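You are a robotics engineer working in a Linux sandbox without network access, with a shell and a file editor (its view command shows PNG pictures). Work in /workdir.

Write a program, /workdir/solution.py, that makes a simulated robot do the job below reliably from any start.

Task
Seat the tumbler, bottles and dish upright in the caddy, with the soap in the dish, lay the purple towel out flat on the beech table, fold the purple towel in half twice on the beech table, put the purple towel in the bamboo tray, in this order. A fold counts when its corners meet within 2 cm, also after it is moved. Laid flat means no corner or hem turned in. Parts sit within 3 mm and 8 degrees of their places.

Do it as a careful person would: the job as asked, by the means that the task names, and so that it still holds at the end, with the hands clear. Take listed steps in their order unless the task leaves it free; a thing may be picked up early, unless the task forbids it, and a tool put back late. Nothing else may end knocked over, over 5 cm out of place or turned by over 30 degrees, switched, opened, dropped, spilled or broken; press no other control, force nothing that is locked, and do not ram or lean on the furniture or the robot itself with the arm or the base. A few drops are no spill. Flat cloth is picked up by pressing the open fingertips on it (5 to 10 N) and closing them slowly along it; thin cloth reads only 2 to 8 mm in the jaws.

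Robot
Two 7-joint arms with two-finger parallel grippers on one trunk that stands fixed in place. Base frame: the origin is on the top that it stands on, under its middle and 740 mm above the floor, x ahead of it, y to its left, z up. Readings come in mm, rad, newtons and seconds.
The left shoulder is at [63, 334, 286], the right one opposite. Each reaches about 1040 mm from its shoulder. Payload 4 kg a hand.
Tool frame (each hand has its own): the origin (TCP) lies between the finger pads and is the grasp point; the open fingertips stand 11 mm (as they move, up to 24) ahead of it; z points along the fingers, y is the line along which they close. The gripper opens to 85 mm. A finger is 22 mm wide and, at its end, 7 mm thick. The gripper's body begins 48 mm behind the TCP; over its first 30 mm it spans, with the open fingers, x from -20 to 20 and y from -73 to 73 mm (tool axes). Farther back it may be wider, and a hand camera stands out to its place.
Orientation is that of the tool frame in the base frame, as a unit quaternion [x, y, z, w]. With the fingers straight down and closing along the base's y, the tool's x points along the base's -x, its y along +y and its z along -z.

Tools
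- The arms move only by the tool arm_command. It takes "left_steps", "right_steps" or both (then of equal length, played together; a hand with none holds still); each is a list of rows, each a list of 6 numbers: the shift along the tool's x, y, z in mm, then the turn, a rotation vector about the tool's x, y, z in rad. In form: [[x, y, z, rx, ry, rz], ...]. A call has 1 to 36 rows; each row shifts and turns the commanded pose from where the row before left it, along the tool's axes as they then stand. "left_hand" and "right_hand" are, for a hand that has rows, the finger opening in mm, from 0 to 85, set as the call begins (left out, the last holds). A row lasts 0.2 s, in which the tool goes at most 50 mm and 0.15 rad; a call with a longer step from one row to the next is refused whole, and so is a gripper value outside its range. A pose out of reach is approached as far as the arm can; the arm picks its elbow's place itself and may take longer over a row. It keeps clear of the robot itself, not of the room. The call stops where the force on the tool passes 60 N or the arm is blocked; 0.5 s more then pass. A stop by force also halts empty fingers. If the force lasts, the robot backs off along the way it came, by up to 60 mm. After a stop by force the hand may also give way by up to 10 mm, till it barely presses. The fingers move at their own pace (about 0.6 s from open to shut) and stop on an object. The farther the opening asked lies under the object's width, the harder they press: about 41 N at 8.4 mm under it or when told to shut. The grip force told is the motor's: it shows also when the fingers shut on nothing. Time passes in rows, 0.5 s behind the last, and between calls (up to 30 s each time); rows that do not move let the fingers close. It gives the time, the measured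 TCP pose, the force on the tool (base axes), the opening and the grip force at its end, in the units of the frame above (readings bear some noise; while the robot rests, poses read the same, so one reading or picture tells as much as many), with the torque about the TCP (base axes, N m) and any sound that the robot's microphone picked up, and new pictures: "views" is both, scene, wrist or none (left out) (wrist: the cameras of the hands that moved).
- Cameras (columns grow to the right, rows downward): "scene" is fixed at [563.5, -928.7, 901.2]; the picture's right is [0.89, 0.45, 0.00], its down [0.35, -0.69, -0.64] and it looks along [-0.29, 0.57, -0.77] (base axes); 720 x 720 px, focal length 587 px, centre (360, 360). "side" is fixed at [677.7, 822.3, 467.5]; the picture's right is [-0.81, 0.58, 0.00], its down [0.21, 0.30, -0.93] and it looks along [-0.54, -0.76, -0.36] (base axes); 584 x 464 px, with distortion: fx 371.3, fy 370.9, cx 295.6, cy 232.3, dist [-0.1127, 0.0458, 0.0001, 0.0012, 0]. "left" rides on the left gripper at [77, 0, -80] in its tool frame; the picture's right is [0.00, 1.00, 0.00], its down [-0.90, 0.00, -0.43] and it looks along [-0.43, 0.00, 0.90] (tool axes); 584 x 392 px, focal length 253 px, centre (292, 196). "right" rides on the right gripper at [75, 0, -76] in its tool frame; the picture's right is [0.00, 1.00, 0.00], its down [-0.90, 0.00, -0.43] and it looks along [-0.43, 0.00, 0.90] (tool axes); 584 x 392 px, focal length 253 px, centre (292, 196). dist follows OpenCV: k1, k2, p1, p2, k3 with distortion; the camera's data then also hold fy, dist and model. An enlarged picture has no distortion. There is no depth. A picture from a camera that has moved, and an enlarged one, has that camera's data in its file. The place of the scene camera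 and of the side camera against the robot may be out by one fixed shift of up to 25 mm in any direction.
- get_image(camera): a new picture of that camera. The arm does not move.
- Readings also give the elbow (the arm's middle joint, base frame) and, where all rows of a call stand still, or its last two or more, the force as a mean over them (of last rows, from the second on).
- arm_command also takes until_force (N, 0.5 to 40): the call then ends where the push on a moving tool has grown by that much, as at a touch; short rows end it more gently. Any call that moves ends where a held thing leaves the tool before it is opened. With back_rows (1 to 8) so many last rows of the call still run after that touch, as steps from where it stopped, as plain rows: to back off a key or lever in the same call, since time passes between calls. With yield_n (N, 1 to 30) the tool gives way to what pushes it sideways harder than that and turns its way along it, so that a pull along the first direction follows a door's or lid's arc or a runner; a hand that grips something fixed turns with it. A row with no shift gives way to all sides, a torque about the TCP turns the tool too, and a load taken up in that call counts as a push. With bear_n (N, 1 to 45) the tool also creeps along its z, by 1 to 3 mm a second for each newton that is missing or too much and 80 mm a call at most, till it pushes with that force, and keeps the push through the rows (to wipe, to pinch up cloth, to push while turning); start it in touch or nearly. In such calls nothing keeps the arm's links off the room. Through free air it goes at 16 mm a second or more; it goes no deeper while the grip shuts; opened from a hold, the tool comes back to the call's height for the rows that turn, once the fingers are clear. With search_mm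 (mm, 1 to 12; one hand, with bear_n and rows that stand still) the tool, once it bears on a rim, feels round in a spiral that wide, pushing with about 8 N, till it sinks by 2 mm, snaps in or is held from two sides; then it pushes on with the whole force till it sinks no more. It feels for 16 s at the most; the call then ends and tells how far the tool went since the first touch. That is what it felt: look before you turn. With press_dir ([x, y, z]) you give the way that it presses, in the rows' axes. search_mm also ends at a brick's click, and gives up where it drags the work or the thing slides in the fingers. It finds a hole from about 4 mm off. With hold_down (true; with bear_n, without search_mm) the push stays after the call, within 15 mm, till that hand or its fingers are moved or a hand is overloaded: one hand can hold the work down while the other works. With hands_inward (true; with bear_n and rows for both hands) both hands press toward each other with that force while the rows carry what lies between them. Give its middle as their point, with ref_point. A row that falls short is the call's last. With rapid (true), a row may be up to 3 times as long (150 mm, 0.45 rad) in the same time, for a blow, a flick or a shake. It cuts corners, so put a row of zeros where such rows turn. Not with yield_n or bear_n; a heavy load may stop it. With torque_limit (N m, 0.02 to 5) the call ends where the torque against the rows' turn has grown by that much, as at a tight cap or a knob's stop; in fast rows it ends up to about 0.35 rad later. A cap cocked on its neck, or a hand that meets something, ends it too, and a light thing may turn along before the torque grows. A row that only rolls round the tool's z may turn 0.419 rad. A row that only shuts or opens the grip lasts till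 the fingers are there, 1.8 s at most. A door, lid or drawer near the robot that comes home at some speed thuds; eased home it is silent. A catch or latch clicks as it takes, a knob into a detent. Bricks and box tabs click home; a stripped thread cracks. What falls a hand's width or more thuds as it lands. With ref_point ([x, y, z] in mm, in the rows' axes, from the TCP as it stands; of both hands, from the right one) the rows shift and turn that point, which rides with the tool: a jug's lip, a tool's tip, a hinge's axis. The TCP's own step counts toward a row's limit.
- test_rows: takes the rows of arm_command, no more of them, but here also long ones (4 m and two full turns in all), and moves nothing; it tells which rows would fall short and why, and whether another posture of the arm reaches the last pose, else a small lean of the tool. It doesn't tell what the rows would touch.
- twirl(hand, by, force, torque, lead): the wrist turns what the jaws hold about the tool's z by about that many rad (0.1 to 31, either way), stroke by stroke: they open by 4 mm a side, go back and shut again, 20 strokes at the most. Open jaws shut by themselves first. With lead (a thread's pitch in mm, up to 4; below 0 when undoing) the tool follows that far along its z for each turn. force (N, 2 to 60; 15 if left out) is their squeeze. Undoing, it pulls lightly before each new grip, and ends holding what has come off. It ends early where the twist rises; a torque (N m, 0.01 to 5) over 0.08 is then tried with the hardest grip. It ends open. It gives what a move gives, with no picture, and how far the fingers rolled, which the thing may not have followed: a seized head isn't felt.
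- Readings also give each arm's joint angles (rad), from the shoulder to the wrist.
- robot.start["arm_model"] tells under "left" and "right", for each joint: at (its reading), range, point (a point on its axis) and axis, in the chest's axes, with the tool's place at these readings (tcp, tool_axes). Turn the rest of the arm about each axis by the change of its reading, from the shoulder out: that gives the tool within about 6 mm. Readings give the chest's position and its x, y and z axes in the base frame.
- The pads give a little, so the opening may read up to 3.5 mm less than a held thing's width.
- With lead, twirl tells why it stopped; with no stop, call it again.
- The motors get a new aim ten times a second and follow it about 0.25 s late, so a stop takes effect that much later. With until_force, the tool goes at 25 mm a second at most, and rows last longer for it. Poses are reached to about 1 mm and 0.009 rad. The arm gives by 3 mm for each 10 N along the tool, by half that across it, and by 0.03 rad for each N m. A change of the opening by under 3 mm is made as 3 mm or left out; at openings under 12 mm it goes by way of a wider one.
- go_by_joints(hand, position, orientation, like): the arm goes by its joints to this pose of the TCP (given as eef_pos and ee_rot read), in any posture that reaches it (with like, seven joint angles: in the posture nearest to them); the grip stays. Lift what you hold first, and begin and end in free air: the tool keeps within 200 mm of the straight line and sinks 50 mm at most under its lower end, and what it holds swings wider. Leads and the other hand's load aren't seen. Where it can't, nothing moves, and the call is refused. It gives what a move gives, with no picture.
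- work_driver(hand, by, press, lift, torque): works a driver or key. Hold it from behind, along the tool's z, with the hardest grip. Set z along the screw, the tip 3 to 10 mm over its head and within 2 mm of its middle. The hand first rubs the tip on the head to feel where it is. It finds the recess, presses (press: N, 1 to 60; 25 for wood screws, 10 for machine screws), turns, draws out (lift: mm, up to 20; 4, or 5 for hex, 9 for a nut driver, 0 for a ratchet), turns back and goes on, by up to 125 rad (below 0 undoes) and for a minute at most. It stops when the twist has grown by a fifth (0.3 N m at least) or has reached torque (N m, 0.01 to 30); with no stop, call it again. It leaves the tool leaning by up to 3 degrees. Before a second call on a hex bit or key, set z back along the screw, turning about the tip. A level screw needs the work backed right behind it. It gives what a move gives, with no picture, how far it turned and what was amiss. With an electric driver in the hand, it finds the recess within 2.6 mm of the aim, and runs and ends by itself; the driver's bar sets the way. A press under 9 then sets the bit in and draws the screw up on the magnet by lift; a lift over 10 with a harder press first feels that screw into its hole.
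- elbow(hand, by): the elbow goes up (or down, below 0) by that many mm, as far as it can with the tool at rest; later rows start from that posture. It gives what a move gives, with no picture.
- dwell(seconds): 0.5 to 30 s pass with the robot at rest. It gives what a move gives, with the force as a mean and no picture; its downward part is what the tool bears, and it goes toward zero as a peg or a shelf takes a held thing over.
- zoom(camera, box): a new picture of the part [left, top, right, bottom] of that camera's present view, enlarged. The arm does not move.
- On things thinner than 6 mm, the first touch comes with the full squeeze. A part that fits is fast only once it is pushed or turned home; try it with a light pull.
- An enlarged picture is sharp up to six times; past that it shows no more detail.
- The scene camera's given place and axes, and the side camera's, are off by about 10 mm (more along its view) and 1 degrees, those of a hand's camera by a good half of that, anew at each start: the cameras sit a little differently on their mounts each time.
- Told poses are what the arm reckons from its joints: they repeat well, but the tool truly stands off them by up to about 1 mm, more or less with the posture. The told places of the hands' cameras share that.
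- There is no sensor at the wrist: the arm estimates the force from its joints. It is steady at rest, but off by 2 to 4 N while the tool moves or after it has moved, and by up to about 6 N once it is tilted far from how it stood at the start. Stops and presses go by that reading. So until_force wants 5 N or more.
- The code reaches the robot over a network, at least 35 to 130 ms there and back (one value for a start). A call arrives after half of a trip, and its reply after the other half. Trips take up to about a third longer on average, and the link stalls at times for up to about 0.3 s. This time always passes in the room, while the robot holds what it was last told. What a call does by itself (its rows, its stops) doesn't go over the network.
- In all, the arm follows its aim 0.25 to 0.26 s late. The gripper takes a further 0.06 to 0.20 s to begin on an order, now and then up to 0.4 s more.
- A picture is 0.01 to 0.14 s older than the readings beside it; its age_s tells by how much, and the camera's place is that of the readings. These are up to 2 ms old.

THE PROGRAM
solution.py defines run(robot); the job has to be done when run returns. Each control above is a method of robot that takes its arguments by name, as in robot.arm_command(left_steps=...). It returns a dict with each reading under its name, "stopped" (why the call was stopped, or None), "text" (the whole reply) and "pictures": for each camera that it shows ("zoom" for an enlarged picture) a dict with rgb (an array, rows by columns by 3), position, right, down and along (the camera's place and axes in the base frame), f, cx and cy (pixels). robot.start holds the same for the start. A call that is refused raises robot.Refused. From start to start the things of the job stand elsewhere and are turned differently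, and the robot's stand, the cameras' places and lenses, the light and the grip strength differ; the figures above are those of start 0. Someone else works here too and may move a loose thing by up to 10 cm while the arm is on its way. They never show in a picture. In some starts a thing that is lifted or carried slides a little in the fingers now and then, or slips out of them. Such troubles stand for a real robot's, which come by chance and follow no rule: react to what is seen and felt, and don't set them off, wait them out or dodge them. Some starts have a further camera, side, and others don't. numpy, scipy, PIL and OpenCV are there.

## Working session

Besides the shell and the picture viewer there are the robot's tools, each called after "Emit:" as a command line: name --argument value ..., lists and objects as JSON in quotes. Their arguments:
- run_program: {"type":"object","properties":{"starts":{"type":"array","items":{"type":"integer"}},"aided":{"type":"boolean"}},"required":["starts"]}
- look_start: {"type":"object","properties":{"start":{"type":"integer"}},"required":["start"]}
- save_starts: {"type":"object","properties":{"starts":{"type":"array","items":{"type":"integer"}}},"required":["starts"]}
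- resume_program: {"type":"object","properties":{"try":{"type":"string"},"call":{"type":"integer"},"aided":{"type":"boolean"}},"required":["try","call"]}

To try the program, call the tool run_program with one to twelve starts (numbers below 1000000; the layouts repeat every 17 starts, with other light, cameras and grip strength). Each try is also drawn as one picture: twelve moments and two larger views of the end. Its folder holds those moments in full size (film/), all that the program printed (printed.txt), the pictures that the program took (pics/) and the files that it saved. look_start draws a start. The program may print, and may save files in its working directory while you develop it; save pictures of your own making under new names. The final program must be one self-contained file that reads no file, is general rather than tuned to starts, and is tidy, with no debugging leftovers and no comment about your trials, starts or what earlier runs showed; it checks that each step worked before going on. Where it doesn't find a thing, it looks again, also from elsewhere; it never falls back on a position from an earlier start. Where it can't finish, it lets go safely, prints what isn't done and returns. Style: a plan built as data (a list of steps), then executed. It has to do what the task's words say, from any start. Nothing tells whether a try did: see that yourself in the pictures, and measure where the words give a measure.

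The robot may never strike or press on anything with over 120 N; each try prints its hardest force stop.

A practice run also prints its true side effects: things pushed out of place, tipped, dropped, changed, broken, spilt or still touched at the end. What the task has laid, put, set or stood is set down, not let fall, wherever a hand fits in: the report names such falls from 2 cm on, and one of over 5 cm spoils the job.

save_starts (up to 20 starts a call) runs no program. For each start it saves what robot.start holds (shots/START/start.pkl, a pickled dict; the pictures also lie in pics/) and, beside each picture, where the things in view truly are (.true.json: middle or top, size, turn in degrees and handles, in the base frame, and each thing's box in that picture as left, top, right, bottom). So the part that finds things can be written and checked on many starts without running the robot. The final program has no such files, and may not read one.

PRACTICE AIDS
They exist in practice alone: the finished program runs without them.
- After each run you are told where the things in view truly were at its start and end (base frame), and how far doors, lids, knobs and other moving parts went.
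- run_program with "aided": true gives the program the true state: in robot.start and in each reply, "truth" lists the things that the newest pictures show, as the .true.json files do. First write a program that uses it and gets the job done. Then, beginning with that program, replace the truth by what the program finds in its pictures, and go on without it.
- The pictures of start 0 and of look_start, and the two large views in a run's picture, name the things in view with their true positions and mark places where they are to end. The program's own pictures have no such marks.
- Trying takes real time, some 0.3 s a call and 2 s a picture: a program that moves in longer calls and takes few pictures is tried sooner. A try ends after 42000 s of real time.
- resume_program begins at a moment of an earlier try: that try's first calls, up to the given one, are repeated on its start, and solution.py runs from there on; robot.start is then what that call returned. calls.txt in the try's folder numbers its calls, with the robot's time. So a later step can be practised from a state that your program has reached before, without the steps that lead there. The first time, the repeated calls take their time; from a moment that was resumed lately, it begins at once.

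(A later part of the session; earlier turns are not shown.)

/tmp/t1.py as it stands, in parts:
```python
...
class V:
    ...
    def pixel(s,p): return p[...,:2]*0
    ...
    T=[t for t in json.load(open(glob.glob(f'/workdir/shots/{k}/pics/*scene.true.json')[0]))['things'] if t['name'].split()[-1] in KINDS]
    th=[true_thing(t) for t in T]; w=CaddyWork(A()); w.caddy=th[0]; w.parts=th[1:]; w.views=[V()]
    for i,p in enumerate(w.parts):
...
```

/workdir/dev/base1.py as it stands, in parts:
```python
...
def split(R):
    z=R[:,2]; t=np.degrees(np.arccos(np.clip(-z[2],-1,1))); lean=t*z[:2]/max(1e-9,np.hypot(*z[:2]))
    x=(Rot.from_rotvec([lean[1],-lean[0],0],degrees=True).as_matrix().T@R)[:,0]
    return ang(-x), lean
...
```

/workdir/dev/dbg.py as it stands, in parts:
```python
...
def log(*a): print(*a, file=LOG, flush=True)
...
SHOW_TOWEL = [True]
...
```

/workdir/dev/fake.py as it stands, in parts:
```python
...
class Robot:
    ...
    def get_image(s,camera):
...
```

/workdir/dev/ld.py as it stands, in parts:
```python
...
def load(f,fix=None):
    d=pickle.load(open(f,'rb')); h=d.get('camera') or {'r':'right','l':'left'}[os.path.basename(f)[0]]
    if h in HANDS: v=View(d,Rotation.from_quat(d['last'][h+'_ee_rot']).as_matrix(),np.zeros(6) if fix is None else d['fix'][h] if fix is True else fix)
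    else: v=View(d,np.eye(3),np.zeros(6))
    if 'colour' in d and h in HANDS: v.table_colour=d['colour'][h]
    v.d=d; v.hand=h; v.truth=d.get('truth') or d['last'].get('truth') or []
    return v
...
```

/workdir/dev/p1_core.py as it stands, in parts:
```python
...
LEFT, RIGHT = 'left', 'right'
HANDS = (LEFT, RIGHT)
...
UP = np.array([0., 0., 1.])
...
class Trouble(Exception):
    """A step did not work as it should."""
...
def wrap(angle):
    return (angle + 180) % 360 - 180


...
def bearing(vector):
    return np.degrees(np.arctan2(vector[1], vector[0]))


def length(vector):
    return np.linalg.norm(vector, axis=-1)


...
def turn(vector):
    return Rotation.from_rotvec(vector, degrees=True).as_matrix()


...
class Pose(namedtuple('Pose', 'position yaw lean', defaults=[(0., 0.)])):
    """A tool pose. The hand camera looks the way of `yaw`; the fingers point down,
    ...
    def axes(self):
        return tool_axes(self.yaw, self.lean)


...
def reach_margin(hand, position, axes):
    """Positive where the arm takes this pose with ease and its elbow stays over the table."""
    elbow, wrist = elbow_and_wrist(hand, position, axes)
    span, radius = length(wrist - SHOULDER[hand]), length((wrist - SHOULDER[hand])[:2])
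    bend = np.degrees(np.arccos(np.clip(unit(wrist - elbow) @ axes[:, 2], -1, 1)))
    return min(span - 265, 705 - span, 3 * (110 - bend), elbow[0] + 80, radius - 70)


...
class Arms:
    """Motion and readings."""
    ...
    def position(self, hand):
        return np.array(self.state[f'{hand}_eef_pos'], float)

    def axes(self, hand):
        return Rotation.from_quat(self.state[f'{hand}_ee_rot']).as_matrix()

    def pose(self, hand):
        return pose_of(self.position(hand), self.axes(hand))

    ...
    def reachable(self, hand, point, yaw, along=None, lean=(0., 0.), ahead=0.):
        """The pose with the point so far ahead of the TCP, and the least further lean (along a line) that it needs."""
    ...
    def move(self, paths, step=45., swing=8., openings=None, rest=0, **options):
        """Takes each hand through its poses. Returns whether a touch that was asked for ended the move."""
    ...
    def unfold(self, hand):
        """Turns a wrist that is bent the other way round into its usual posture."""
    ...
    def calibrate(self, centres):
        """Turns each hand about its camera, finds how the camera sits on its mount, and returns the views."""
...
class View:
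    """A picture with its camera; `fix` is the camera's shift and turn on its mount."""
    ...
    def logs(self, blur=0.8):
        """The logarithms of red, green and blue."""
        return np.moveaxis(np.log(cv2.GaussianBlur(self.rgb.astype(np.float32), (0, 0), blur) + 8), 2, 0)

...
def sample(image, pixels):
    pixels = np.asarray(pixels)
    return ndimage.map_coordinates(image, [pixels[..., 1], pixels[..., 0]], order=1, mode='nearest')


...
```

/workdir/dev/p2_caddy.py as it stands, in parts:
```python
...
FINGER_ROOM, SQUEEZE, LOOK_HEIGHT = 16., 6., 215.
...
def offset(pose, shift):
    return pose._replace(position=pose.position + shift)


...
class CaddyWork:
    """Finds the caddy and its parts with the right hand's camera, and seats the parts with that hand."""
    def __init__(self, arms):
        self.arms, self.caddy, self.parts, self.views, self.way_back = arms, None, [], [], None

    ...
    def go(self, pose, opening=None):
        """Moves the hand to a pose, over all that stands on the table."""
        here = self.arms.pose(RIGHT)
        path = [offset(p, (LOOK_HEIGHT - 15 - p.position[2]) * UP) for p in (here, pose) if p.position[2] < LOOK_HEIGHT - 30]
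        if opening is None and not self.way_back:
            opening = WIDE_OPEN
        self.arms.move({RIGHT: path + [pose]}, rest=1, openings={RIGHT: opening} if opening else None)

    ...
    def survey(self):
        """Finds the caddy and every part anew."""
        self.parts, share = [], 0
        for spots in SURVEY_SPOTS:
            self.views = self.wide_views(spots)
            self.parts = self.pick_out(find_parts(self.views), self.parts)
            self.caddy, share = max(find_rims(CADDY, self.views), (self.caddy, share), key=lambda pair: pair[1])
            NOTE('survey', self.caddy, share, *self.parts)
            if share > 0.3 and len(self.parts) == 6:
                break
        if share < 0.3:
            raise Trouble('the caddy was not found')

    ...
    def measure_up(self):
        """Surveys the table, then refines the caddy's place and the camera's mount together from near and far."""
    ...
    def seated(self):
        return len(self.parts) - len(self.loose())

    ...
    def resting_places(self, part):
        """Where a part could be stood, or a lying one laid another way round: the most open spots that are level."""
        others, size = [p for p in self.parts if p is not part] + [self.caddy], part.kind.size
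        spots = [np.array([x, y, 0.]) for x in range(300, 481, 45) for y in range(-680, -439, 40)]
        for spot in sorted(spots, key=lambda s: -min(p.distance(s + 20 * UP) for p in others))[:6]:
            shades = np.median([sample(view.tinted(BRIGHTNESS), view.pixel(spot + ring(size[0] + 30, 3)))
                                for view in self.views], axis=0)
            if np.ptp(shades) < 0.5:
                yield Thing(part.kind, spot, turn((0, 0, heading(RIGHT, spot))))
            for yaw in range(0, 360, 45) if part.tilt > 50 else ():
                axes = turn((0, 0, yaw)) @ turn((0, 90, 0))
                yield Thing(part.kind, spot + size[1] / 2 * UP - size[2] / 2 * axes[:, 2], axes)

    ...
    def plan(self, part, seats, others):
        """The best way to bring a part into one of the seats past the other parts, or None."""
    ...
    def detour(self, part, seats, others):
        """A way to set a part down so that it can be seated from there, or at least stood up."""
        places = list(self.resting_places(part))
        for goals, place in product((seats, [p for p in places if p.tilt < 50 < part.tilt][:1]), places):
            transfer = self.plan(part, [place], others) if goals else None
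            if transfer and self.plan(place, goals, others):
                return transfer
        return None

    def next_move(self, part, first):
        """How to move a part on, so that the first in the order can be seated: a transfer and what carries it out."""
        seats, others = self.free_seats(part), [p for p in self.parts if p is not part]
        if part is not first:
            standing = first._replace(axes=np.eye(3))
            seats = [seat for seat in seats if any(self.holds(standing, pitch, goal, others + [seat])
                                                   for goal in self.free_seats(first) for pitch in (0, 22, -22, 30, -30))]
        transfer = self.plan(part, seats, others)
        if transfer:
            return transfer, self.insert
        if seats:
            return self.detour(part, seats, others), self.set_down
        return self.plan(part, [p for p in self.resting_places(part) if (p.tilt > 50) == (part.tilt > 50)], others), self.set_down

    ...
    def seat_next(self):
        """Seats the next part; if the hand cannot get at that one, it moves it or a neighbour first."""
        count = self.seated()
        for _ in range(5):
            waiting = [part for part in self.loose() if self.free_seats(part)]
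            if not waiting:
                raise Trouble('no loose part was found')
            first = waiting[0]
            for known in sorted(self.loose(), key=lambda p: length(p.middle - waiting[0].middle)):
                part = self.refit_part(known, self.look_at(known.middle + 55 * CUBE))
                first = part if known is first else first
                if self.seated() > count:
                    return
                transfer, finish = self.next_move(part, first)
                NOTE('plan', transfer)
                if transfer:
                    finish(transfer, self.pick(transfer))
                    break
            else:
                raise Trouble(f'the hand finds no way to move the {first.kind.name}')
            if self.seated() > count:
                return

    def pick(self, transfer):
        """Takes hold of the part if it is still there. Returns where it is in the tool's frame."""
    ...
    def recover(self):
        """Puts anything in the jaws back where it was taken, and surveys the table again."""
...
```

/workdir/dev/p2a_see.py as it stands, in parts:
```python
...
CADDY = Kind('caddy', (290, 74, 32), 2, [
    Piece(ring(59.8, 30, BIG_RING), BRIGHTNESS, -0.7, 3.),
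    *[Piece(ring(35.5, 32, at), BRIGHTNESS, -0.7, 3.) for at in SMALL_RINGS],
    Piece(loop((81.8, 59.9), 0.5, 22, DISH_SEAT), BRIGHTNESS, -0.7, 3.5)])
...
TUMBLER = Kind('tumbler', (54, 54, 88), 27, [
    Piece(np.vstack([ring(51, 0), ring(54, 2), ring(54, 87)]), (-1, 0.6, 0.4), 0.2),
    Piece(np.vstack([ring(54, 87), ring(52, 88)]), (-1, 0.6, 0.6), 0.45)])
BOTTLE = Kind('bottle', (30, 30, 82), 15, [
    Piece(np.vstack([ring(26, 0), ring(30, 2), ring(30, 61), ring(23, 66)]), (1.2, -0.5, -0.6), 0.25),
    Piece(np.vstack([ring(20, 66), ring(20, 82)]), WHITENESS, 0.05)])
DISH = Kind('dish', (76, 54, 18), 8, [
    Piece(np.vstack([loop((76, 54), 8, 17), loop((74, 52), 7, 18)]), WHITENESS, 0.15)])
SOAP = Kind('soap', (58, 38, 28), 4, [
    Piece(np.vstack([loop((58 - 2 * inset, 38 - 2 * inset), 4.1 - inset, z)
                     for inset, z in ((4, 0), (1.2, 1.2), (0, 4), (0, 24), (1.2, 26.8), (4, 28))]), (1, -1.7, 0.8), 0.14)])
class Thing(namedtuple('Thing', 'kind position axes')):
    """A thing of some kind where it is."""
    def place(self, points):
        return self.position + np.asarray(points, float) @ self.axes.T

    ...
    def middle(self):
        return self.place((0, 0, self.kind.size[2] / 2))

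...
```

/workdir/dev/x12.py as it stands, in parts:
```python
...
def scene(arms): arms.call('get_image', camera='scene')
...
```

```bash
cd /workdir && cat > dev/x14.py <<'EOF'

KINDS = {'caddy': CADDY, 'tumbler': TUMBLER, 'bottle': BOTTLE, 'dish': DISH, 'soap': SOAP}
ARMS = []
def show(a):
    if isinstance(a, Thing):
        T = [t for t in ARMS[0].state.get('truth') or [] if t['name'].split()[-1] == a.kind.name and 'centre' in t]
        s = f"{a.kind.name[:4]}{a.middle.round().astype(int).tolist()}t{a.tilt:.1f}".replace(' ', '')
        if T:
            t = min(T, key=lambda t: length(t['centre'] - a.middle)); e = a.middle - t['centre']
            s += f"/{t['tilt']} e({e[0]:.1f},{e[1]:.1f},{e[2]:.1f})"
            if a.kind.size[0] != a.kind.size[1]: s += f"y{wrap(2 * (bearing(a.axes[:, 1]) - t['yaw'])) / 2:.1f}"
        return s
    if isinstance(a, Transfer): return f"{a.part.kind.name} c{a.cost:.0f} to {a.seat.middle.round()} t{a.seat.tilt:.0f} lean {length(a.pick.lean):.0f}/{length(a.place.lean):.0f} yaw {a.pick.yaw:.0f}/{a.place.yaw:.0f} h{a.height}"
    return f'{a:.2f}' if isinstance(a, float) else str(a)
def NOTE(*a): log('   #', *[show(x) for x in a])
def run(robot):
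    arms = Arms(robot); SHOW_TOWEL[0] = False; ARMS[:] = [arms]; work = CaddyWork(arms); troubles = []
    try:
        for h in HANDS: arms.unfold(h)
        arms.calibrate({RIGHT: np.array([350, -480, 380.]), LEFT: np.array([380, 60, 380.])}); log('FIX', {h: l.fix.round(2).tolist() for h, l in arms.lenses.items()})
        arms.move({LEFT: arms.reachable(LEFT, (400, 300, 330), 180)})
        work.measure_up(); log('FIX', arms.lenses[RIGHT].fix.round(2).tolist()); NOTE('measured', work.caddy)
        while work.seated() < 6 and len(troubles) < 4:
            try: work.seat_next(); log('SEATED', work.seated())
            except Trouble as t:
                troubles.append(f'{COUNT[0]}:{t}'); log('TROUBLE', t); work.recover()
        work.go(arms.reachable(RIGHT, (330, -520, 300), 90))
        print('seated', work.seated(), 't', round(arms.state['time']), troubles)
    except Exception as t:
        log('FAIL', traceback.format_exc()); print('failed', str(t)[:80], troubles)
EOF
cat dev/p1_core.py dev/p2a_see.py dev/p2_caddy.py dev/dbg.py dev/x14.py > solution.py
cat > /tmp/dry/t2.py <<'EOF'
import sys; sys.path[:0]=['/workdir','/workdir/dev']
import fake,solution as S,numpy as np,pickle
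S.pickle=type('P',(),{'dump':staticmethod(lambda *a:0)}); S.cv2.imwrite=lambda *a:0
import builtins; S.open=lambda *a:builtins.open('/dev/null','wb')
def true_thing(t):
    k=S.KINDS[t['name'].split()[-1]]; R=S.turn((0,0,t['yaw']+90))
    if t['tilt']==90: R=R@S.turn((0,90,0))
    return S.Thing(k,np.array(t['centre'])-k.size[2]/2*R[:,2],R)
S.align=lambda v,m:np.zeros(6)
S.fit=lambda thing,views,*a,**k:(thing,.9)
class R(fake.Robot):
    def zoom(s,camera,box): r=s.get_image(camera); r['pictures']={'zoom':r['pictures'][camera]}; return r
    def arm_command(s,**k):
        r=super().arm_command(**k); r['right_grip_force']=s.st['right_grip_force']=20
        if 'right_hand' in k and len(k['right_steps'])==1: r['right_opening']=s.st['right_opening']=k['right_hand']+4
        return r
    size=(1,1)
for k in map(int,sys.argv[1:]):
    r=R(k); th=[true_thing(t) for t in r.start['truth'] if t['name'].split()[-1] in S.KINDS]
    S.find_parts=lambda v:th[1:]; S.find_rims=lambda k,v:(th[0],.9)
    print('==',k); S.COUNT[0]=0; S.run(r); print(S.COUNT[0],'calls')
EOF
cd /tmp/dry && timeout 550 python t2.py 0 1 2 3 9 10 11 12 15 2>&1 | cut -c1-220 | head -80; grep -A12 FAIL log.txt | head -40
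```

```text
numpy/_core/fromnumeric.py:3860: RuntimeWarning: Mean of empty slice.
  return _methods._mean(a, axis=axis, dtype=dtype,
numpy/_core/_methods.py:136: RuntimeWarning: invalid value encountered in divide
  ret = um.true_divide(
== 0
seated 6 t 88 []
142 calls
== 1
seated 6 t 90 []
146 calls
== 2
seated 6 t 88 []
142 calls
== 3
seated 6 t 98 []
155 calls
== 9
seated 6 t 98 []
155 calls
== 10
seated 6 t 98 []
155 calls
== 11
  LIMIT right (17, [500.0, -640.0, 200.0], [-23, 65, 17, 28, 5, 117, -144]) ['go', 'arm_command']
  LIMIT right (158, [500.0, -680.0, 200.0], [-30, 77, 17, 2, 7, 117, -139]) ['go', 'arm_command']
seated 6 t 110 []
172 calls
== 12
  LIMIT right (101, [458.0, -680.0, 200.0], [-27, 71, 19, 20, 11, 117, -137]) ['go', 'arm_command']
seated 6 t 101 []
160 calls
== 15
seated 6 t 99 []
159 calls
```

```bash
cd /workdir && python - <<'EOF'
exec(open('/workdir/dev/ld.py').read())
import json
for k in range(17):
    d=pickle.load(open(f'shots/{k}/start.pkl','rb')); v=View(d['pictures']['scene'],np.eye(3),np.zeros(6))
    ys=np.arange(-900,-600,2.); out=[]
    for x in (330,450):
        p=v.pixel(np.column_stack([np.full_like(ys,x),ys,0*ys])); r,g,b=v.logs(); w=sample(r-b,p); e=ys[np.argmax(np.convolve(w,[1,1,1,0,-1,-1,-1],'same')[5:-5])+5]; out.append(e)
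    T=json.load(open(glob.glob(f'shots/{k}/pics/*scene.true.json')[0]))['things']
    print(k,out,min(t['centre'][1] for t in T if 'tilt' in t and t['name'].split()[-1] in KINDS),end=' | ')
EOF
```

```text
0 [np.float64(-696.0), np.float64(-696.0)] -617.0 | 1 [np.float64(-748.0), np.float64(-744.0)] -631.0 | 2 [np.float64(-702.0), np.float64(-698.0)] -540.0 | 3 [np.float64(-754.0), np.float64(-752.0)] -629.0 | 4 [np.float64(-824.0), np.float64(-820.0)] -694.0 | 5 [np.float64(-726.0), np.float64(-720.0)] -601.0 | 6 [np.float64(-668.0), np.float64(-718.0)] -638.0 | 7 [np.float64(-702.0), np.float64(-704.0)] -633.0 | 8 [np.float64(-786.0), np.float64(-786.0)] -683.0 | 9 [np.float64(-704.0), np.float64(-644.0)] -631.0 | 10 [np.float64(-644.0), np.float64(-746.0)] -635.0 | 11 [np.float64(-704.0), np.float64(-704.0)] -631.0 | 12 [np.float64(-692.0), np.float64(-862.0)] -555.0 | 13 [np.float64(-698.0), np.float64(-698.0)] -638.0 | 14 [np.float64(-680.0), np.float64(-682.0)] -588.0 | 15 [np.float64(-636.0), np.float64(-758.0)] -581.0 | 16 [np.float64(-764.0), np.float64(-770.0)] -577.0 | 
```

```bash
cd /workdir && python - <<'EOF'
s=open('dev/p2_caddy.py').read()
def rep(a,b):
    global s
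    assert s.count(a)==1,(s.count(a),a)
    s=s.replace(a,b)
rep("for x in range(300, 481, 45) for y in range(-680, -439, 40)]","for x in range(300, 481, 45) for y in np.arange(self.outermost, -400, 35)]")
rep("""        self.arms, self.caddy, self.parts, self.views, self.way_back = arms, None, [], [], None""",
"""        self.arms, self.caddy, self.parts, self.views = arms, None, [], []
        self.way_back = None    # where the part in the jaws was taken
        self.outermost = 0.     # the y up to which there is known to be table""")
rep("""            NOTE('survey',""","""            self.outermost = min([self.outermost] + [part.middle[1] for part in self.parts])
            NOTE('survey',""")
rep("""        here = self.arms.pose(RIGHT)
        path = [offset(p, (LOOK_HEIGHT - 15 - p.position[2]) * UP) for p in (here, pose) if p.position[2] < LOOK_HEIGHT - 30]
""","""        path = []
        for low in (p for p in (self.arms.pose(RIGHT), pose) if p.position[2] < LOOK_HEIGHT - 30):
            highs = [Pose(np.r_[low.position[:2], LOOK_HEIGHT - 15], low.yaw, share * low.lean) for share in (1, 0.75, 0.5, 0.25)]
            path.append(next((p for p in highs if reach_margin(RIGHT, p.position, p.axes) > -12), highs[0]))
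""")
open('dev/p2_caddy.py','w').write(s)
EOF
sed -i 's/w.views=\[V()\]/w.views=[V()]; w.outermost=min(p.middle[1] for p in w.parts)/' /tmp/t1.py
(python /tmp/t1.py > /tmp/a.txt 2>&1 &  python /tmp/t1.py f > /tmp/b.txt 2>&1; wait); grep -E 'skip|\*|rror' /tmp/a.txt; echo; grep -E 'NONE|rror' /tmp/b.txt
cat dev/p1_core.py dev/p2a_see.py dev/p2_caddy.py dev/dbg.py dev/x14.py > solution.py; cd /tmp/dry && timeout 500 python -W ignore t2.py 3 4 5 6 7 8 11 12 13 14 16 2>&1 | cut -c1-220 | grep -v calls| head -80
```

```text
1 dis c18 l22/22|skip|bot c14 l12/12|soa c29 l22/22|botL c17 l45/45|bot c13 l0/0|tum c10 l0/0 1.2
3 tum c14 l12/12|*botL c21 l36/54|bot c10 l0/0|bot c11 l0/0|bot c15 l12/12|dis c15 l0/0|soa c13 l0/0 1.7
9 tum c14 l12/12|botL c22 l36/54|*botLL c19 l12/12|botL c26 l27/63|bot c12 l0/0|dis c15 l0/0|soa c20 l12/12 1.4
10 dis c20 l22/22|soa c19 l22/22|*botLL c20 l24/24|botL c19 l45/45|bot c10 l0/0|bot c13 l0/0|tum c14 l12/12 2.4
11 dis c18 l22/22|*soa c16 l12/12|soa c18 l22/22|*botLL c29 l24/24|botL c21 l36/54|*botL c26 l27/63|bot c10 l0/0|bot c12 l0/0|tum c11 l0/0 3.0
12 tum c14 l12/12|skip|bot c10 l0/0|*botLL c21 l24/24|botL c36 l45/45|bot c10 l0/0|dis c12 l0/0|soa c15 l12/12 3.0
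15 tum c14 l12/12|skip|bot c11 l0/0|*botL c24 l27/63|bot c10 l0/0|bot c13 l0/0|dis c13 l0/0|soa c11 l0/0 2.6
```

```bash
cd /tmp/dry && timeout 500 python -W ignore t2.py 3 4 5 6 7 8 11 12 13 14 16 2>&1 | cut -c1-220 | tail -40
```

```text
(no output)
```

```bash
cd /tmp/dry && time (timeout 200 python -u t2.py 3 11 12 2>&1 | cut -c1-220 | tail -20); tail -3 log.txt
```

```text
== 3
numpy/_core/fromnumeric.py:3860: RuntimeWarning: Mean of empty slice.
  return _methods._mean(a, axis=axis, dtype=dtype,
numpy/_core/_methods.py:136: RuntimeWarning: invalid value encountered in divide
  ret = um.true_divide(
seated 6 t 97 []
154 calls
== 11
seated 6 t 110 []
172 calls
== 12
3592_look_at_go t2680 R[371, -662, 215]w85.0F0   
3593_seat_next_look_at PIC right
   # part bott[435,-555,10]t90.0/0 e(108.0,-27.0,-37.0) 0.90
real	3m20.020s
user	3m12.655s
sys	0m7.642s
```

```bash
cd /workdir && python - <<'EOF'
s=open('dev/p2_caddy.py').read()
def rep(a,b):
    global s
    assert s.count(a)==1,(s.count(a),a)
    s=s.replace(a,b)
a=s.index("        places = list(self.resting_places(part))\n"); b=s.index("    def next_move")
s=s[:a]+'''        places = list(self.resting_places(part))
        for goals in (seats, [p for p in places if p.tilt < 50 < part.tilt][:1]):
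            ways = []
            for place in places:
                there = goals and self.plan(part, [place], others)
                onward = there and self.plan(place, goals, others)
                if onward:
                    ways.append(there._replace(cost=there.cost + 2 * onward.cost))
                    if ways[-1].cost < 65:
                        break
            if ways:
                return min(ways, key=lambda way: way.cost)
        return None

'''+s[b:]
rep("""            if self.seated() > count:
                return

""","""            if self.seated() > count:
                return
        raise Trouble('no further part went into a seat')

""")
open('dev/p2_caddy.py','w').write(s)
EOF
cat dev/p1_core.py dev/p2a_see.py dev/p2_caddy.py dev/dbg.py dev/x14.py > solution.py; cd /tmp/dry && (timeout 100 python -u t2.py 12 3 9 10 11 15 4 5 6 7 8 13 14 16 2>&1 | cut -c1-220 | grep -v -E 'calls|arn|ret|return' | tr '\n' ' '); cd /workdir; timeout 100 python /tmp/t1.py | grep '\*'
```

```text
== 12 seated 6 t 99 [] == 3 seated 6 t 97 [] == 9 seated 6 t 97 [] == 10 seated 6 t 98 [] == 11 seated 6 t 108 [] == 15 seated 6 t 99 [] == 4 seated 6 t 88 [] == 5 seated 6 t 88 [] == 6 seated 6 t 89 [] == 7 seated 6 t 88 [] == 8 seated 6 t 88 [] == 13 seated 6 t 88 [] == 14 seated 6 t 88 [] == 16 seated 6 t 88 [] 3 tum c14 l12/12|*botL c42 l36/54|bot c10 l0/0|bot c11 l0/0|bot c15 l12/12|dis c15 l0/0|soa c13 l0/0 1.1
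9 tum c14 l12/12|botL c22 l36/54|*botLL c57 l12/12|botL c19 l45/45|bot c12 l0/0|dis c15 l0/0|soa c20 l12/12 2.7
10 dis c20 l22/22|soa c19 l22/22|*botLL c58 l24/24|botL c19 l45/45|bot c10 l0/0|bot c13 l0/0|tum c14 l12/12 2.2
11 dis c18 l22/22|*soa c51 l12/12|soa c18 l22/22|*botLL c61 l24/24|botL c18 l45/45|*botL c46 l27/63|bot c10 l0/0|bot c13 l0/0|tum c11 l0/0 3.7
12 tum c14 l12/12|skip|bot c10 l0/0|*botLL c57 l24/24|botL c18 l45/45|bot c10 l0/0|dis c12 l0/0|soa c15 l12/12 4.5
15 tum c14 l12/12|skip|bot c11 l0/0|*botL c44 l27/63|bot c10 l0/0|bot c13 l0/0|dis c13 l0/0|soa c11 l0/0 3.3
```

Emit:
run_program --starts '[0,1,3,4,10,11]' --aided true

```text
start 0: the program ran to its end; ended at 410 s after 241 calls; force stops 0; side effects: none; picture: runs/014_start0/film.png
truly, at the start (base frame, mm): bamboo caddy middle [273.0, -367.0, 22.0], turned -72.0 degrees; teal tumbler middle [206.0, -563.0, 50.0], turned -65.0 degrees; travel bottle middle [280.0, -485.0, 47.0], turned 92.0 degrees; travel bottle middle [292.0, -544.0, 47.0], turned 147.0 degrees; travel bottle middle [409.0, -617.0, 15.0], turned -173.0 degrees; china soap dish middle [474.0, -509.0, 15.0], turned 9.0 degrees; pink guest soap middle [357.0, -483.0, 20.0], turned 92.0 degrees; purple towel middle [302.0, -131.0, 22.0], its own corners [[408.0, -120.0, 3.0], [247.0, -200.0, 3.0], [180.0, -143.0, 14.0], [431.0, -62.0, 5.0]], 25% lying open; beech table top [180.0, -105.0, 0.0], turned 90.0 degrees; towel tray top [390.0, 270.0, 6.0], turned 80.0 degrees
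truly, at the end (base frame, mm): bamboo caddy middle [274.0, -367.0, 22.0], turned -72.0 degrees; teal tumbler middle [206.0, -563.0, 50.0], turned -65.0 degrees; travel bottle middle [281.0, -484.0, 47.0], turned 92.0 degrees; travel bottle middle [292.0, -544.0, 47.0], turned 147.0 degrees; travel bottle middle [244.0, -359.0, 59.0], turned 166.0 degrees; china soap dish middle [184.0, -396.0, 27.0], turned 108.0 degrees; pink guest soap middle [185.0, -396.0, 37.0], turned 109.0 degrees; purple towel middle [302.0, -131.0, 22.0], its own corners [[408.0, -120.0, 3.0], [247.0, -200.0, 3.0], [180.0, -143.0, 14.0], [431.0, -62.0, 5.0]], 25% lying open; beech table top [180.0, -105.0, 0.0], turned 90.0 degrees; towel tray top [390.0, 270.0, 6.0], turned 80.0 degrees; grey parts board middle [331.0, -464.0, 3.0], turned 92.0 degrees; bamboo tray middle [390.0, 270.0, 18.0], turned 80.0 degrees
seated 2 t 410 ['58:the dish does not go into its seat', '161:the bottle is not seen in the jaws', '188:the bottle is not seen in the jaws', '227:the bottle is not seen in the jaws']

start 1: the program ran to its end; ended at 579 s after 349 calls; force stops 0; side effects: none; picture: runs/014_start1/film.png
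truly, at the start (base frame, mm): bamboo caddy middle [273.0, -390.0, 22.0], turned -100.0 degrees; teal tumbler middle [225.0, -599.0, 47.0], turned 7.0 degrees; travel bottle middle [302.0, -490.0, 47.0], turned 90.0 degrees; travel bottle middle [388.0, -548.0, 47.0], turned 101.0 degrees; travel bottle middle [498.0, -631.0, 15.0], turned -6.0 degrees; china soap dish middle [471.0, -516.0, 15.0], turned 90.0 degrees; pink guest soap middle [379.0, -491.0, 20.0], turned 90.0 degrees; purple towel middle [302.0, -131.0, 22.0], its own corners [[408.0, -120.0, 3.0], [247.0, -200.0, 3.0], [180.0, -142.0, 14.0], [431.0, -62.0, 5.0]], 25% lying open; beech table top [180.0, -105.0, 0.0], turned 90.0 degrees; towel tray top [395.0, 253.0, 6.0], turned 91.0 degrees; grey parts board middle [354.0, -470.0, 3.0], turned 90.0 degrees
truly, at the end (base frame, mm): bamboo caddy middle [274.0, -389.0, 22.0], turned -101.0 degrees; teal tumbler middle [377.0, -409.0, 62.0], turned 59.0 degrees; travel bottle middle [280.0, -407.0, 59.0], turned 107.0 degrees; travel bottle middle [322.0, -382.0, 59.0], turned 135.0 degrees; travel bottle middle [251.0, -369.0, 59.0], turned 113.0 degrees; china soap dish middle [181.0, -372.0, 27.0], turned 80.0 degrees; pink guest soap middle [181.0, -372.0, 37.0], turned 78.0 degrees; purple towel middle [302.0, -131.0, 22.0], its own corners [[408.0, -120.0, 3.0], [247.0, -200.0, 3.0], [180.0, -142.0, 14.0], [431.0, -62.0, 5.0]], 25% lying open; beech table top [180.0, -105.0, 0.0], turned 90.0 degrees; towel tray top [395.0, 253.0, 6.0], turned 91.0 degrees; bamboo tray middle [395.0, 253.0, 18.0], turned 91.0 degrees; grey parts board middle [354.0, -470.0, 3.0], turned 90.0 degrees
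truly, parts that move: boot dryer key slides from 0 (shut) to 4 (open) mm: -0 at the start, -0 to -0 on the way, -0 at the end
failed the caddy was not found ['128:the bottle does not go into its seat', '198:the bottle does not go into its seat', '245:the bottle does not go into its seat', '328:no loose part was found']

start 3: the program ran to its end; ended at 306 s after 178 calls; force stops 0; side effects: none; picture: runs/014_start3/film.png
truly, at the start (base frame, mm): bamboo caddy middle [319.0, -377.0, 22.0], turned 66.0 degrees; teal tumbler middle [243.0, -520.0, 50.0], turned 90.0 degrees; travel bottle middle [244.0, -629.0, 15.0], turned 175.0 degrees; travel bottle middle [322.0, -598.0, 41.0], turned 22.0 degrees; travel bottle middle [313.0, -526.0, 47.0], turned -18.0 degrees; china soap dish middle [413.0, -574.0, 15.0], turned 148.0 degrees; pink guest soap middle [529.0, -596.0, 16.0], turned -77.0 degrees; purple towel middle [302.0, -131.0, 22.0], its own corners [[408.0, -120.0, 3.0], [247.0, -200.0, 3.0], [180.0, -143.0, 14.0], [431.0, -62.0, 5.0]], 25% lying open; beech table top [180.0, -105.0, 0.0], turned 90.0 degrees; towel tray top [399.0, 254.0, 6.0], turned 91.0 degrees; boot dryer key middle [-136.0, -840.0, 190.0], slid to -0.0 (shut 0.0, open 4.0); grey parts board middle [368.0, -474.0, 3.0], turned 90.0 degrees; bamboo tray middle [399.0, 254.0, 18.0], turned 91.0 degrees
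truly, at the end (base frame, mm): bamboo caddy middle [320.0, -377.0, 22.0], turned 66.0 degrees; teal tumbler middle [481.0, -494.0, 33.0], turned 1.0 degrees; travel bottle middle [244.0, -629.0, 15.0], turned 175.0 degrees; travel bottle middle [322.0, -598.0, 41.0], turned 22.0 degrees; travel bottle middle [313.0, -526.0, 47.0], turned -18.0 degrees; china soap dish middle [413.0, -574.0, 15.0], turned 148.0 degrees; pink guest soap middle [529.0, -597.0, 16.0], turned -78.0 degrees; purple towel middle [302.0, -131.0, 22.0], its own corners [[408.0, -120.0, 3.0], [247.0, -200.0, 3.0], [180.0, -142.0, 13.0], [431.0, -62.0, 5.0]], 25% lying open; beech table top [180.0, -105.0, 0.0], turned 90.0 degrees; towel tray top [399.0, 254.0, 6.0], turned 91.0 degrees; grey parts board middle [368.0, -474.0, 3.0], turned 90.0 degrees; bamboo tray middle [399.0, 254.0, 18.0], turned 91.0 degrees
truly, parts that move: boot dryer key slides from 0 (shut) to 4 (open) mm: -0 at the start, -0 to -0 on the way, -0 at the end
seated 0 t 306 ['59:the tumbler does not go into its seat', '81:stopped in row 4 (right hand): the held thing left the tool; the commanded pose is now the measured one', '118:the tumbler is not where it was', '164:the tumbler does not go into its seat']

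start 4: the program ran to its end; ended at 346 s after 194 calls; force stops 0; side effects: none; picture: runs/014_start4/film.png
truly, at the start (base frame, mm): bamboo caddy middle [351.0, -465.0, 22.0], turned 88.0 degrees; teal tumbler middle [221.0, -568.0, 50.0], turned 88.0 degrees; travel bottle middle [398.0, -678.0, 41.0], turned -75.0 degrees; travel bottle middle [373.0, -626.0, 47.0], turned 178.0 degrees; travel bottle middle [349.0, -544.0, 47.0], turned 53.0 degrees; china soap dish middle [510.0, -590.0, 14.0], turned 12.0 degrees; pink guest soap middle [87.0, -694.0, 14.0], turned -4.0 degrees; purple towel middle [302.0, -231.0, 22.0], its own corners [[408.0, -220.0, 3.0], [247.0, -300.0, 3.0], [180.0, -243.0, 14.0], [431.0, -162.0, 5.0]], 25% lying open; beech table top [180.0, -205.0, 0.0], turned 90.0 degrees; towel tray top [400.0, 165.0, 6.0], turned 92.0 degrees; bamboo tray middle [400.0, 165.0, 18.0], turned 92.0 degrees; grey parts board middle [348.0, -529.0, 3.0], turned 88.0 degrees; boot dryer key middle [-136.0, -940.0, 190.0], slid to -0.0 (shut 0.0, open 4.0)
truly, at the end (base frame, mm): bamboo caddy middle [351.0, -465.0, 22.0], turned 88.0 degrees; teal tumbler middle [245.0, -460.0, 62.0], turned 120.0 degrees; travel bottle middle [398.0, -678.0, 41.0], turned -75.0 degrees; travel bottle middle [373.0, -626.0, 47.0], turned 178.0 degrees; travel bottle middle [350.0, -544.0, 47.0], turned 51.0 degrees; china soap dish middle [510.0, -590.0, 14.0], turned 12.0 degrees; pink guest soap middle [87.0, -694.0, 14.0], turned -4.0 degrees; purple towel middle [302.0, -231.0, 22.0], its own corners [[408.0, -220.0, 3.0], [247.0, -300.0, 3.0], [180.0, -243.0, 14.0], [431.0, -162.0, 5.0]], 25% lying open; beech table top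 [180.0, -205.0, 0.0], turned 90.0 degrees; towel tray top [400.0, 165.0, 6.0], turned 92.0 degrees; grey parts board middle [348.0, -529.0, 3.0], turned 88.0 degrees; bamboo tray middle [400.0, 165.0, 18.0], turned 92.0 degrees
truly, parts that move: boot dryer key slides from 0 (shut) to 4 (open) mm: -0 at the start, -0 to -0 on the way, -0 at the end
seated 0 t 346 ['61:the bottle is not seen in the jaws', '96:the bottle is not seen in the jaws', '132:the bottle is not seen in the jaws', '168:the bottle is not seen in the jaws']

start 10: the program ran to its end; ended at 543 s after 346 calls; force stops 0; side effects: none; picture: runs/014_start10/film.png
truly, at the start (base frame, mm): bamboo caddy middle [282.0, -350.0, 20.0], turned -89.0 degrees; teal tumbler middle [242.0, -472.0, 50.0], turned -117.0 degrees; travel bottle middle [540.0, -600.0, 41.0], turned -131.0 degrees; travel bottle middle [214.0, -635.0, 15.0], turned -3.0 degrees; travel bottle middle [415.0, -563.0, 47.0], turned 178.0 degrees; china soap dish middle [516.0, -462.0, 15.0], turned 0.0 degrees; pink guest soap middle [365.0, -514.0, 20.0], turned 175.0 degrees; purple towel middle [302.0, -131.0, 22.0], its own corners [[408.0, -120.0, 3.0], [247.0, -200.0, 3.0], [180.0, -143.0, 14.0], [431.0, -62.0, 5.0]], 25% lying open; beech table top [180.0, -105.0, 0.0], turned 90.0 degrees; towel tray top [385.0, 258.0, 6.0], turned 89.0 degrees; grey parts board middle [370.0, -475.0, 3.0], turned 90.0 degrees
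truly, at the end (base frame, mm): bamboo caddy middle [282.0, -348.0, 20.0], turned -88.0 degrees; teal tumbler middle [480.0, -564.0, 50.0], turned -115.0 degrees; travel bottle middle [292.0, -359.0, 58.0], turned -80.0 degrees; travel bottle middle [300.0, -565.0, 47.0], turned -131.0 degrees; travel bottle middle [327.0, -326.0, 55.0], turned -142.0 degrees; china soap dish middle [188.0, -350.0, 25.0], turned -88.0 degrees; pink guest soap middle [189.0, -348.0, 35.0], turned 90.0 degrees; purple towel middle [302.0, -131.0, 22.0], its own corners [[408.0, -120.0, 3.0], [247.0, -200.0, 3.0], [180.0, -143.0, 14.0], [431.0, -62.0, 5.0]], 25% lying open; beech table top [180.0, -105.0, 0.0], turned 90.0 degrees; towel tray top [385.0, 258.0, 6.0], turned 89.0 degrees; grey parts board middle [370.0, -475.0, 3.0], turned 90.0 degrees; bamboo tray middle [385.0, 258.0, 18.0], turned 89.0 degrees
seated 1 t 543 ['127:the bottle is not seen in the jaws', '191:the bottle is not seen in the jaws', '254:the bottle is not seen in the jaws', '332:the bottle is not seen in the jaws']

start 11: the program ran to its end; ended at 585 s after 327 calls; force stops 0; side effects: none; picture: runs/014_start11/film.png
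truly, at the start (base frame, mm): bamboo caddy middle [311.0, -357.0, 22.0], turned -113.0 degrees; teal tumbler middle [192.0, -599.0, 47.0], turned 109.0 degrees; travel bottle middle [449.0, -536.0, 47.0], turned 56.0 degrees; travel bottle middle [155.0, -495.0, 15.0], turned 89.0 degrees; travel bottle middle [302.0, -631.0, 15.0], turned 5.0 degrees; china soap dish middle [532.0, -539.0, 15.0], turned -138.0 degrees; pink guest soap middle [392.0, -485.0, 20.0], turned 93.0 degrees; purple towel middle [302.0, -131.0, 22.0], its own corners [[408.0, -120.0, 3.0], [247.0, -200.0, 3.0], [180.0, -142.0, 14.0], [431.0, -62.0, 5.0]], 25% lying open; towel tray top [378.0, 291.0, 6.0], turned 93.0 degrees; boot dryer key middle [-136.0, -840.0, 190.0], slid to -0.0 (shut 0.0, open 4.0); bamboo tray middle [378.0, 291.0, 18.0], turned 93.0 degrees; grey parts board middle [366.0, -467.0, 3.0], turned 93.0 degrees; black seat seal middle [320.0, 80.0, -184.0], turned 90.0 degrees; chrome shroud middle [245.0, 95.0, -170.0], turned 90.0 degrees; chrome mixer body middle [259.0, -105.0, -161.0], turned 90.0 degrees; red ceramic valve middle [320.0, 145.0, -166.0], turned 90.0 degrees
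truly, at the end (base frame, mm): bamboo caddy middle [311.0, -357.0, 22.0], turned -113.0 degrees; teal tumbler middle [408.0, -395.0, 64.0], turned -177.0 degrees; travel bottle middle [481.0, -493.0, 21.0], turned 144.0 degrees; travel bottle middle [300.0, -633.0, 41.0], turned 3.0 degrees; travel bottle middle [314.0, -374.0, 60.0], turned -14.0 degrees; china soap dish middle [224.0, -320.0, 24.0], turned -114.0 degrees; pink guest soap middle [226.0, -320.0, 34.0], turned 67.0 degrees; purple towel middle [302.0, -131.0, 22.0], its own corners [[408.0, -120.0, 3.0], [247.0, -200.0, 3.0], [180.0, -142.0, 14.0], [431.0, -62.0, 5.0]], 25% lying open; beech table top [180.0, -105.0, 0.0], turned 90.0 degrees; towel tray top [378.0, 291.0, 6.0], turned 93.0 degrees; grey parts board middle [366.0, -467.0, 3.0], turned 93.0 degrees; bamboo tray middle [378.0, 291.0, 18.0], turned 93.0 degrees
truly, parts that move: boot dryer key slides from 0 (shut) to 4 (open) mm: -0 at the start, -0 to -0 on the way, -0 at the end
seated 1 t 585 ['165:the bottle is not seen in the jaws', '216:the right hand fell short of [ 288. -317.  115.]', '259:the right hand fell short of [ 287. -319.  115.]', '314:stopped in row 5 (right hand): the held thing left the tool; the commanded pose is now the measured one']
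```

```bash
cd /workdir && grep -v -E 'PIC|look_at_go|wide_views|calibrate|_go ' runs/014_start0/log.txt | cut -c1-200 | head -120
```

```text
FIX {'left': [-0.26, 3.93, -9.99, 0.06, 0.03, 0.75], 'right': [10.96, -0.63, -16.04, 0.49, -0.1, 0.05]}
013_ t27 L[399, 301, 329]w85.1F2   
   # survey cadd[273,-368,22]t0.7/0 e(0.2,-1.0,-0.1)y-0.1 0.94 tumb[206,-563,48]t0.2/0 e(-0.1,-0.1,-1.7) bott[409,-618,17]t90.9/90 e(-0.1,-0.9,1.6) bott[292,-545,48]t0.1/0 e(0.4,-0.7,1.1) bott[280,-48
FIX [8.85, -2.17, -16.05, 0.28, 0.11, 0.05]
   # measured cadd[273,-368,21]t0.0/0 e(0.1,-0.6,-0.5)y-0.0
   # part dish[474,-509,15]t0.3/0 e(0.5,0.4,0.3)y0.4 0.98
   # plan dish c22 to [ 184. -397.   26.] t0 lean 30/30 yaw 100/-162 h90
   # above dish[475,-509,16]t0.3/0 e(0.7,0.4,0.5)y0.5 1.00
040_seat_next_pick t75 R[476, -518, 37]w69.9F2   
041_seat_next_pick t76 R[476, -518, 38]w54.1F2   
   # grip 54.10 24.20
042_seat_next_insert t82 R[192, -393, 75]w54.1F3   
   # held dish[182,-397,53]t0.3/0 e(-1.1,0.2,0.6)y-0.0 0.77
   # caddy cadd[273,-368,22]t0.1/0 e(0.2,-0.7,-0.4)y0.2 0.85
044_seat_next_insert t84 R[195, -394, 63]w54.1F2   
045_seat_next_insert t86 R[195, -394, 58]w54.1F2  STOP stopped in row 6 (right hand): the force on the tool changed by as much as was asked; the  
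   # short 8.69 [ 0.5 -2.1 -0.9]
046_seat_next_insert t87 R[194, -394, 75]w54.1F2   
   # held dish[184,-396,52]t5.2/5 e(-0.8,-0.5,0.1)y-0.2 0.66
   # caddy cadd[273,-368,22]t0.2/0 e(0.3,0.4,-0.5)y0.4 0.86
048_seat_next_insert t89 R[195, -394, 62]w54.1F3   
049_seat_next_insert t90 R[197, -394, 58]w54.1F2  STOP stopped in row 5 (right hand): the force on the tool changed by as much as was asked; the  
   # short 9.95 [ 0.5 -2.1  0. ]
050_seat_next_insert t91 R[195, -394, 74]w54.1F2   
   # held dish[183,-398,52]t0.6/1 e(-0.9,-0.6,-0.1)y0.5 0.79
   # caddy cadd[273,-368,21]t0.3/0 e(0.4,0.3,-0.5)y0.2 0.76
052_seat_next_insert t93 R[196, -393, 63]w54.1F2   
053_seat_next_insert t95 R[196, -393, 56]w54.1F1  STOP stopped in row 8 (right hand): the force on the tool changed by as much as was asked; the  
   # short 7.06 [ 0.5 -0.9 -0.6]
054_seat_next_insert t96 R[196, -393, 75]w54.1F2   
   # held dish[184,-397,53]t6.1/6 e(-0.7,-0.5,0.5)y0.7 0.88
   # caddy cadd[273,-368,22]t0.5/0 e(0.4,0.3,-0.2)y-0.1 0.70
056_seat_next_insert t98 R[198, -393, 61]w54.1F4   
057_seat_next_insert t100 R[198, -393, 57]w54.1F2  STOP stopped in row 5 (right hand): the force on the tool changed by as much as was asked; the  
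   # short 9.50 [ 1.1 -1.  -1.2]
058_seat_next_insert t101 R[198, -393, 74]w54.1F2   
TROUBLE the dish does not go into its seat
060_recover t109 R[476, -519, 43]w54.1F3  STOP stopped in row 12 (right hand): the force on the tool changed by as much as was asked; the 
063_recover t113 R[476, -518, 161]w75.9F2   
   # survey cadd[273,-368,21]t0.7/0 e(0.1,0.4,-0.7)y0.0 0.94 tumb[206,-563,49]t0.6/0 e(0.1,0.3,-1.4) bott[409,-617,16]t90.8/90 e(-0.2,-0.1,0.6) bott[293,-544,48]t0.3/0 e(0.5,0.0,1.4) bott[280,-485,48]
   # part dish[475,-511,15]t0.3/0 e(0.5,0.3,0.4)y0.1 0.96
   # plan dish c22 to [ 184. -397.   26.] t1 lean 30/30 yaw 99/-162 h90
   # above dish[475,-511,15]t0.2/0 e(0.8,0.3,0.3)y0.2 1.00
078_seat_next_pick t140 R[476, -520, 37]w69.9F1   
079_seat_next_pick t141 R[476, -520, 37]w54.1F1   
   # grip 54.10 24.80
080_seat_next_insert t147 R[193, -395, 75]w54.1F2   
   # held dish[183,-398,53]t0.7/1 e(-0.1,0.2,0.9)y0.7 0.78
   # caddy cadd[273,-368,21]t0.6/0 e(0.3,0.0,-0.7)y-0.1 0.84
082_seat_next_insert t149 R[194, -394, 62]w54.1F1   
083_seat_next_insert t151 R[194, -394, 56]w54.1F3  STOP stopped in row 7 (right hand): the force on the tool changed by as much as was asked; the  
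   # short 8.31 [ 1.2 -2.5 -1.8]
084_seat_next_insert t152 R[194, -394, 74]w54.1F2   
   # held dish[185,-396,51]t3.2/6 e(0.8,-0.3,-0.3)y0.8 0.44
   # caddy cadd[274,-368,21]t0.5/0 e(0.6,0.3,-0.6)y0.0 0.85
086_seat_next_insert t154 R[194, -394, 62]w54.1F3   
087_seat_next_insert t156 R[194, -394, 50]w54.1F4   
   # short 1.05 [ 1.2 -1.5  3.2]
   # part dish[184,-397,27]t0.9/0 e(-0.2,-0.0,-0.0)y-0.2 0.97
   # caddy cadd[273,-368,22]t0.7/0 e(0.4,0.4,-0.3)y-0.0 0.86
SEATED 1
   # part soap[357,-483,21]t0.8/0 e(-0.1,-0.0,0.6)y-0.3 0.97
   # plan soap c21 to [ 184. -397.   35.] t1 lean 31/29 yaw -178/-162 h120
   # above soap[357,-483,21]t0.1/0 e(0.2,-0.1,1.0)y-0.4 1.00
100_seat_next_pick t174 R[369, -483, 45]w54.1F2   
101_seat_next_pick t175 R[368, -482, 45]w38.0F2   
   # grip 38.00 24.50
102_seat_next_insert t180 R[194, -394, 91]w38.0F2   
   # held soap[181,-398,65]t1.6/2 e(-1.6,-0.4,0.1)y-0.2 1.00
   # caddy cadd[273,-368,21]t0.8/0 e(0.4,0.0,-0.7)y0.1 0.78
104_seat_next_insert t181 R[196, -393, 78]w38.0F2   
105_seat_next_insert t184 R[197, -393, 63]w38.0F1  STOP stopped in row 10 (right hand): the force on the tool changed by as much as was asked; the 
   # short 2.92 [ 1.1 -0.5  0.7]
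   # part soap[186,-396,39]t4.5/0 e(0.1,0.2,1.7)y-0.7 0.68
   # caddy cadd[273,-368,22]t0.7/0 e(0.4,0.3,0.0)y-0.1 0.86
   # part soap[186,-395,38]t3.6/0 e(0.3,0.5,0.9)y-0.4 0.74
   # plan soap c21 to [ 184. -397.   35.] t1 lean 31/29 yaw -161/-162 h62
   # above soap[183,-397,38]t4.0/0 e(-2.8,-1.1,0.8)y0.0 0.56
118_seat_next_pick t201 R[198, -394, 63]w54.1F2   
119_seat_next_pick t203 R[198, -394, 63]w38.4F2   
   # grip 38.40 24.30
120_seat_next_insert t206 R[193, -393, 90]w38.4F3   
   # held soap[181,-397,63]t1.8/3 e(-1.1,-0.2,0.3)y-0.3 1.00
   # caddy cadd[274,-368,22]t0.9/0 e(0.6,0.4,-0.4)y0.2 0.81
122_seat_next_insert t208 R[197, -394, 78]w38.4F2   
123_seat_next_insert t211 R[197, -394, 63]w38.4F3  STOP stopped in row 11 (right hand): the force on the tool changed by as much as was asked; the 
   # short 2.92 [ 1.4 -1.1  2.4]
   # part soap[185,-396,38]t4.2/0 e(0.6,0.6,1.5)y-1.0 0.81
   # caddy cadd[273,-368,22]t0.8/0 e(0.2,0.4,-0.3)y-0.1 0.84
SEATED 2
   # part bott[409,-617,16]t89.5/90 e(-0.3,-0.1,0.6) 0.70
   # plan bottle c18 to [ 244. -361.   59.] t1 lean 45/44 yaw -84/-87 h90
   # above bott[409,-618,15]t89.9/90 e(0.1,-0.6,-0.3) 0.83
136_seat_next_pick t232 R[412, -641, 29]w46.5F2   
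137_seat_next_pick t233 R[412, -641, 30]w29.9F3   
   # grip 29.90 19.90
138_seat_next_insert t240 R[243, -347, 117]w29.9F3   
   # held bott[244,-361,93]t0.8/1 e(0.1,0.7,0.0) 0.33
   # caddy cadd[273,-367,21]t0.3/0 e(0.2,1.2,-0.5)y-0.3 0.91
140_seat_next_insert t241 R[244, -345, 106]w29.9F4   
141_seat_next_insert t245 R[243, -346, 83]w29.9F4   
   # short 1.25 [ 4.2 -0.3  0.9]
   # part bott[243,-360,59]t0.6/0 e(-0.5,0.5,0.4) 0.60
   # caddy cadd[273,-368,21]t1.0/0 e(0.4,0.1,-0.7)y0.1 0.89
   # part soap[184,-396,38]t5.7/0 e(0.4,0.8,0.7)y-0.4 0.72
SEATED 3
   # part bott[280,-485,47]t0.3/0 e(-0.5,-0.1,0.3) 0.68
   # plan bottle c10 to [ 312. -338.   59.] t1 lean 0/1 yaw 138/-177 h62
   # above bott[279,-485,46]t0.4/0 e(-0.8,0.4,-0.6) 0.71
158_seat_next_pick t267 R[280, -486, 72]w46.5F3   
159_seat_next_pick t268 R[280, -486, 72]w29.9F3   
   # grip 29.90 24.20
160_seat_next_insert t272 R[311, -337, 119]w29.9F3   
   # held None 0.30
TROUBLE the bottle is not seen in the jaws
163_recover t278 R[281, -485, 72]w29.9F2   
166_recover t282 R[281, -486, 160]w51.5F3   
   # survey cadd[273,-368,21]t0.4/0 e(0.2,0.4,-0.9)y0.1 0.73 tumb[206,-563,49]t0.8/0 e(-0.1,0.5,-1.5) bott[293,-544,48]t0.2/0 e(0.5,-0.0,1.2) bott[280,-484,48]t0.8/0 e(-0.5,0.1,1.0) bott[242,-357,60]t
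   # part soap[185,-397,37]t2.6/0 e(0.7,0.2,-0.2)y0.7 0.71
SEATED 2
```

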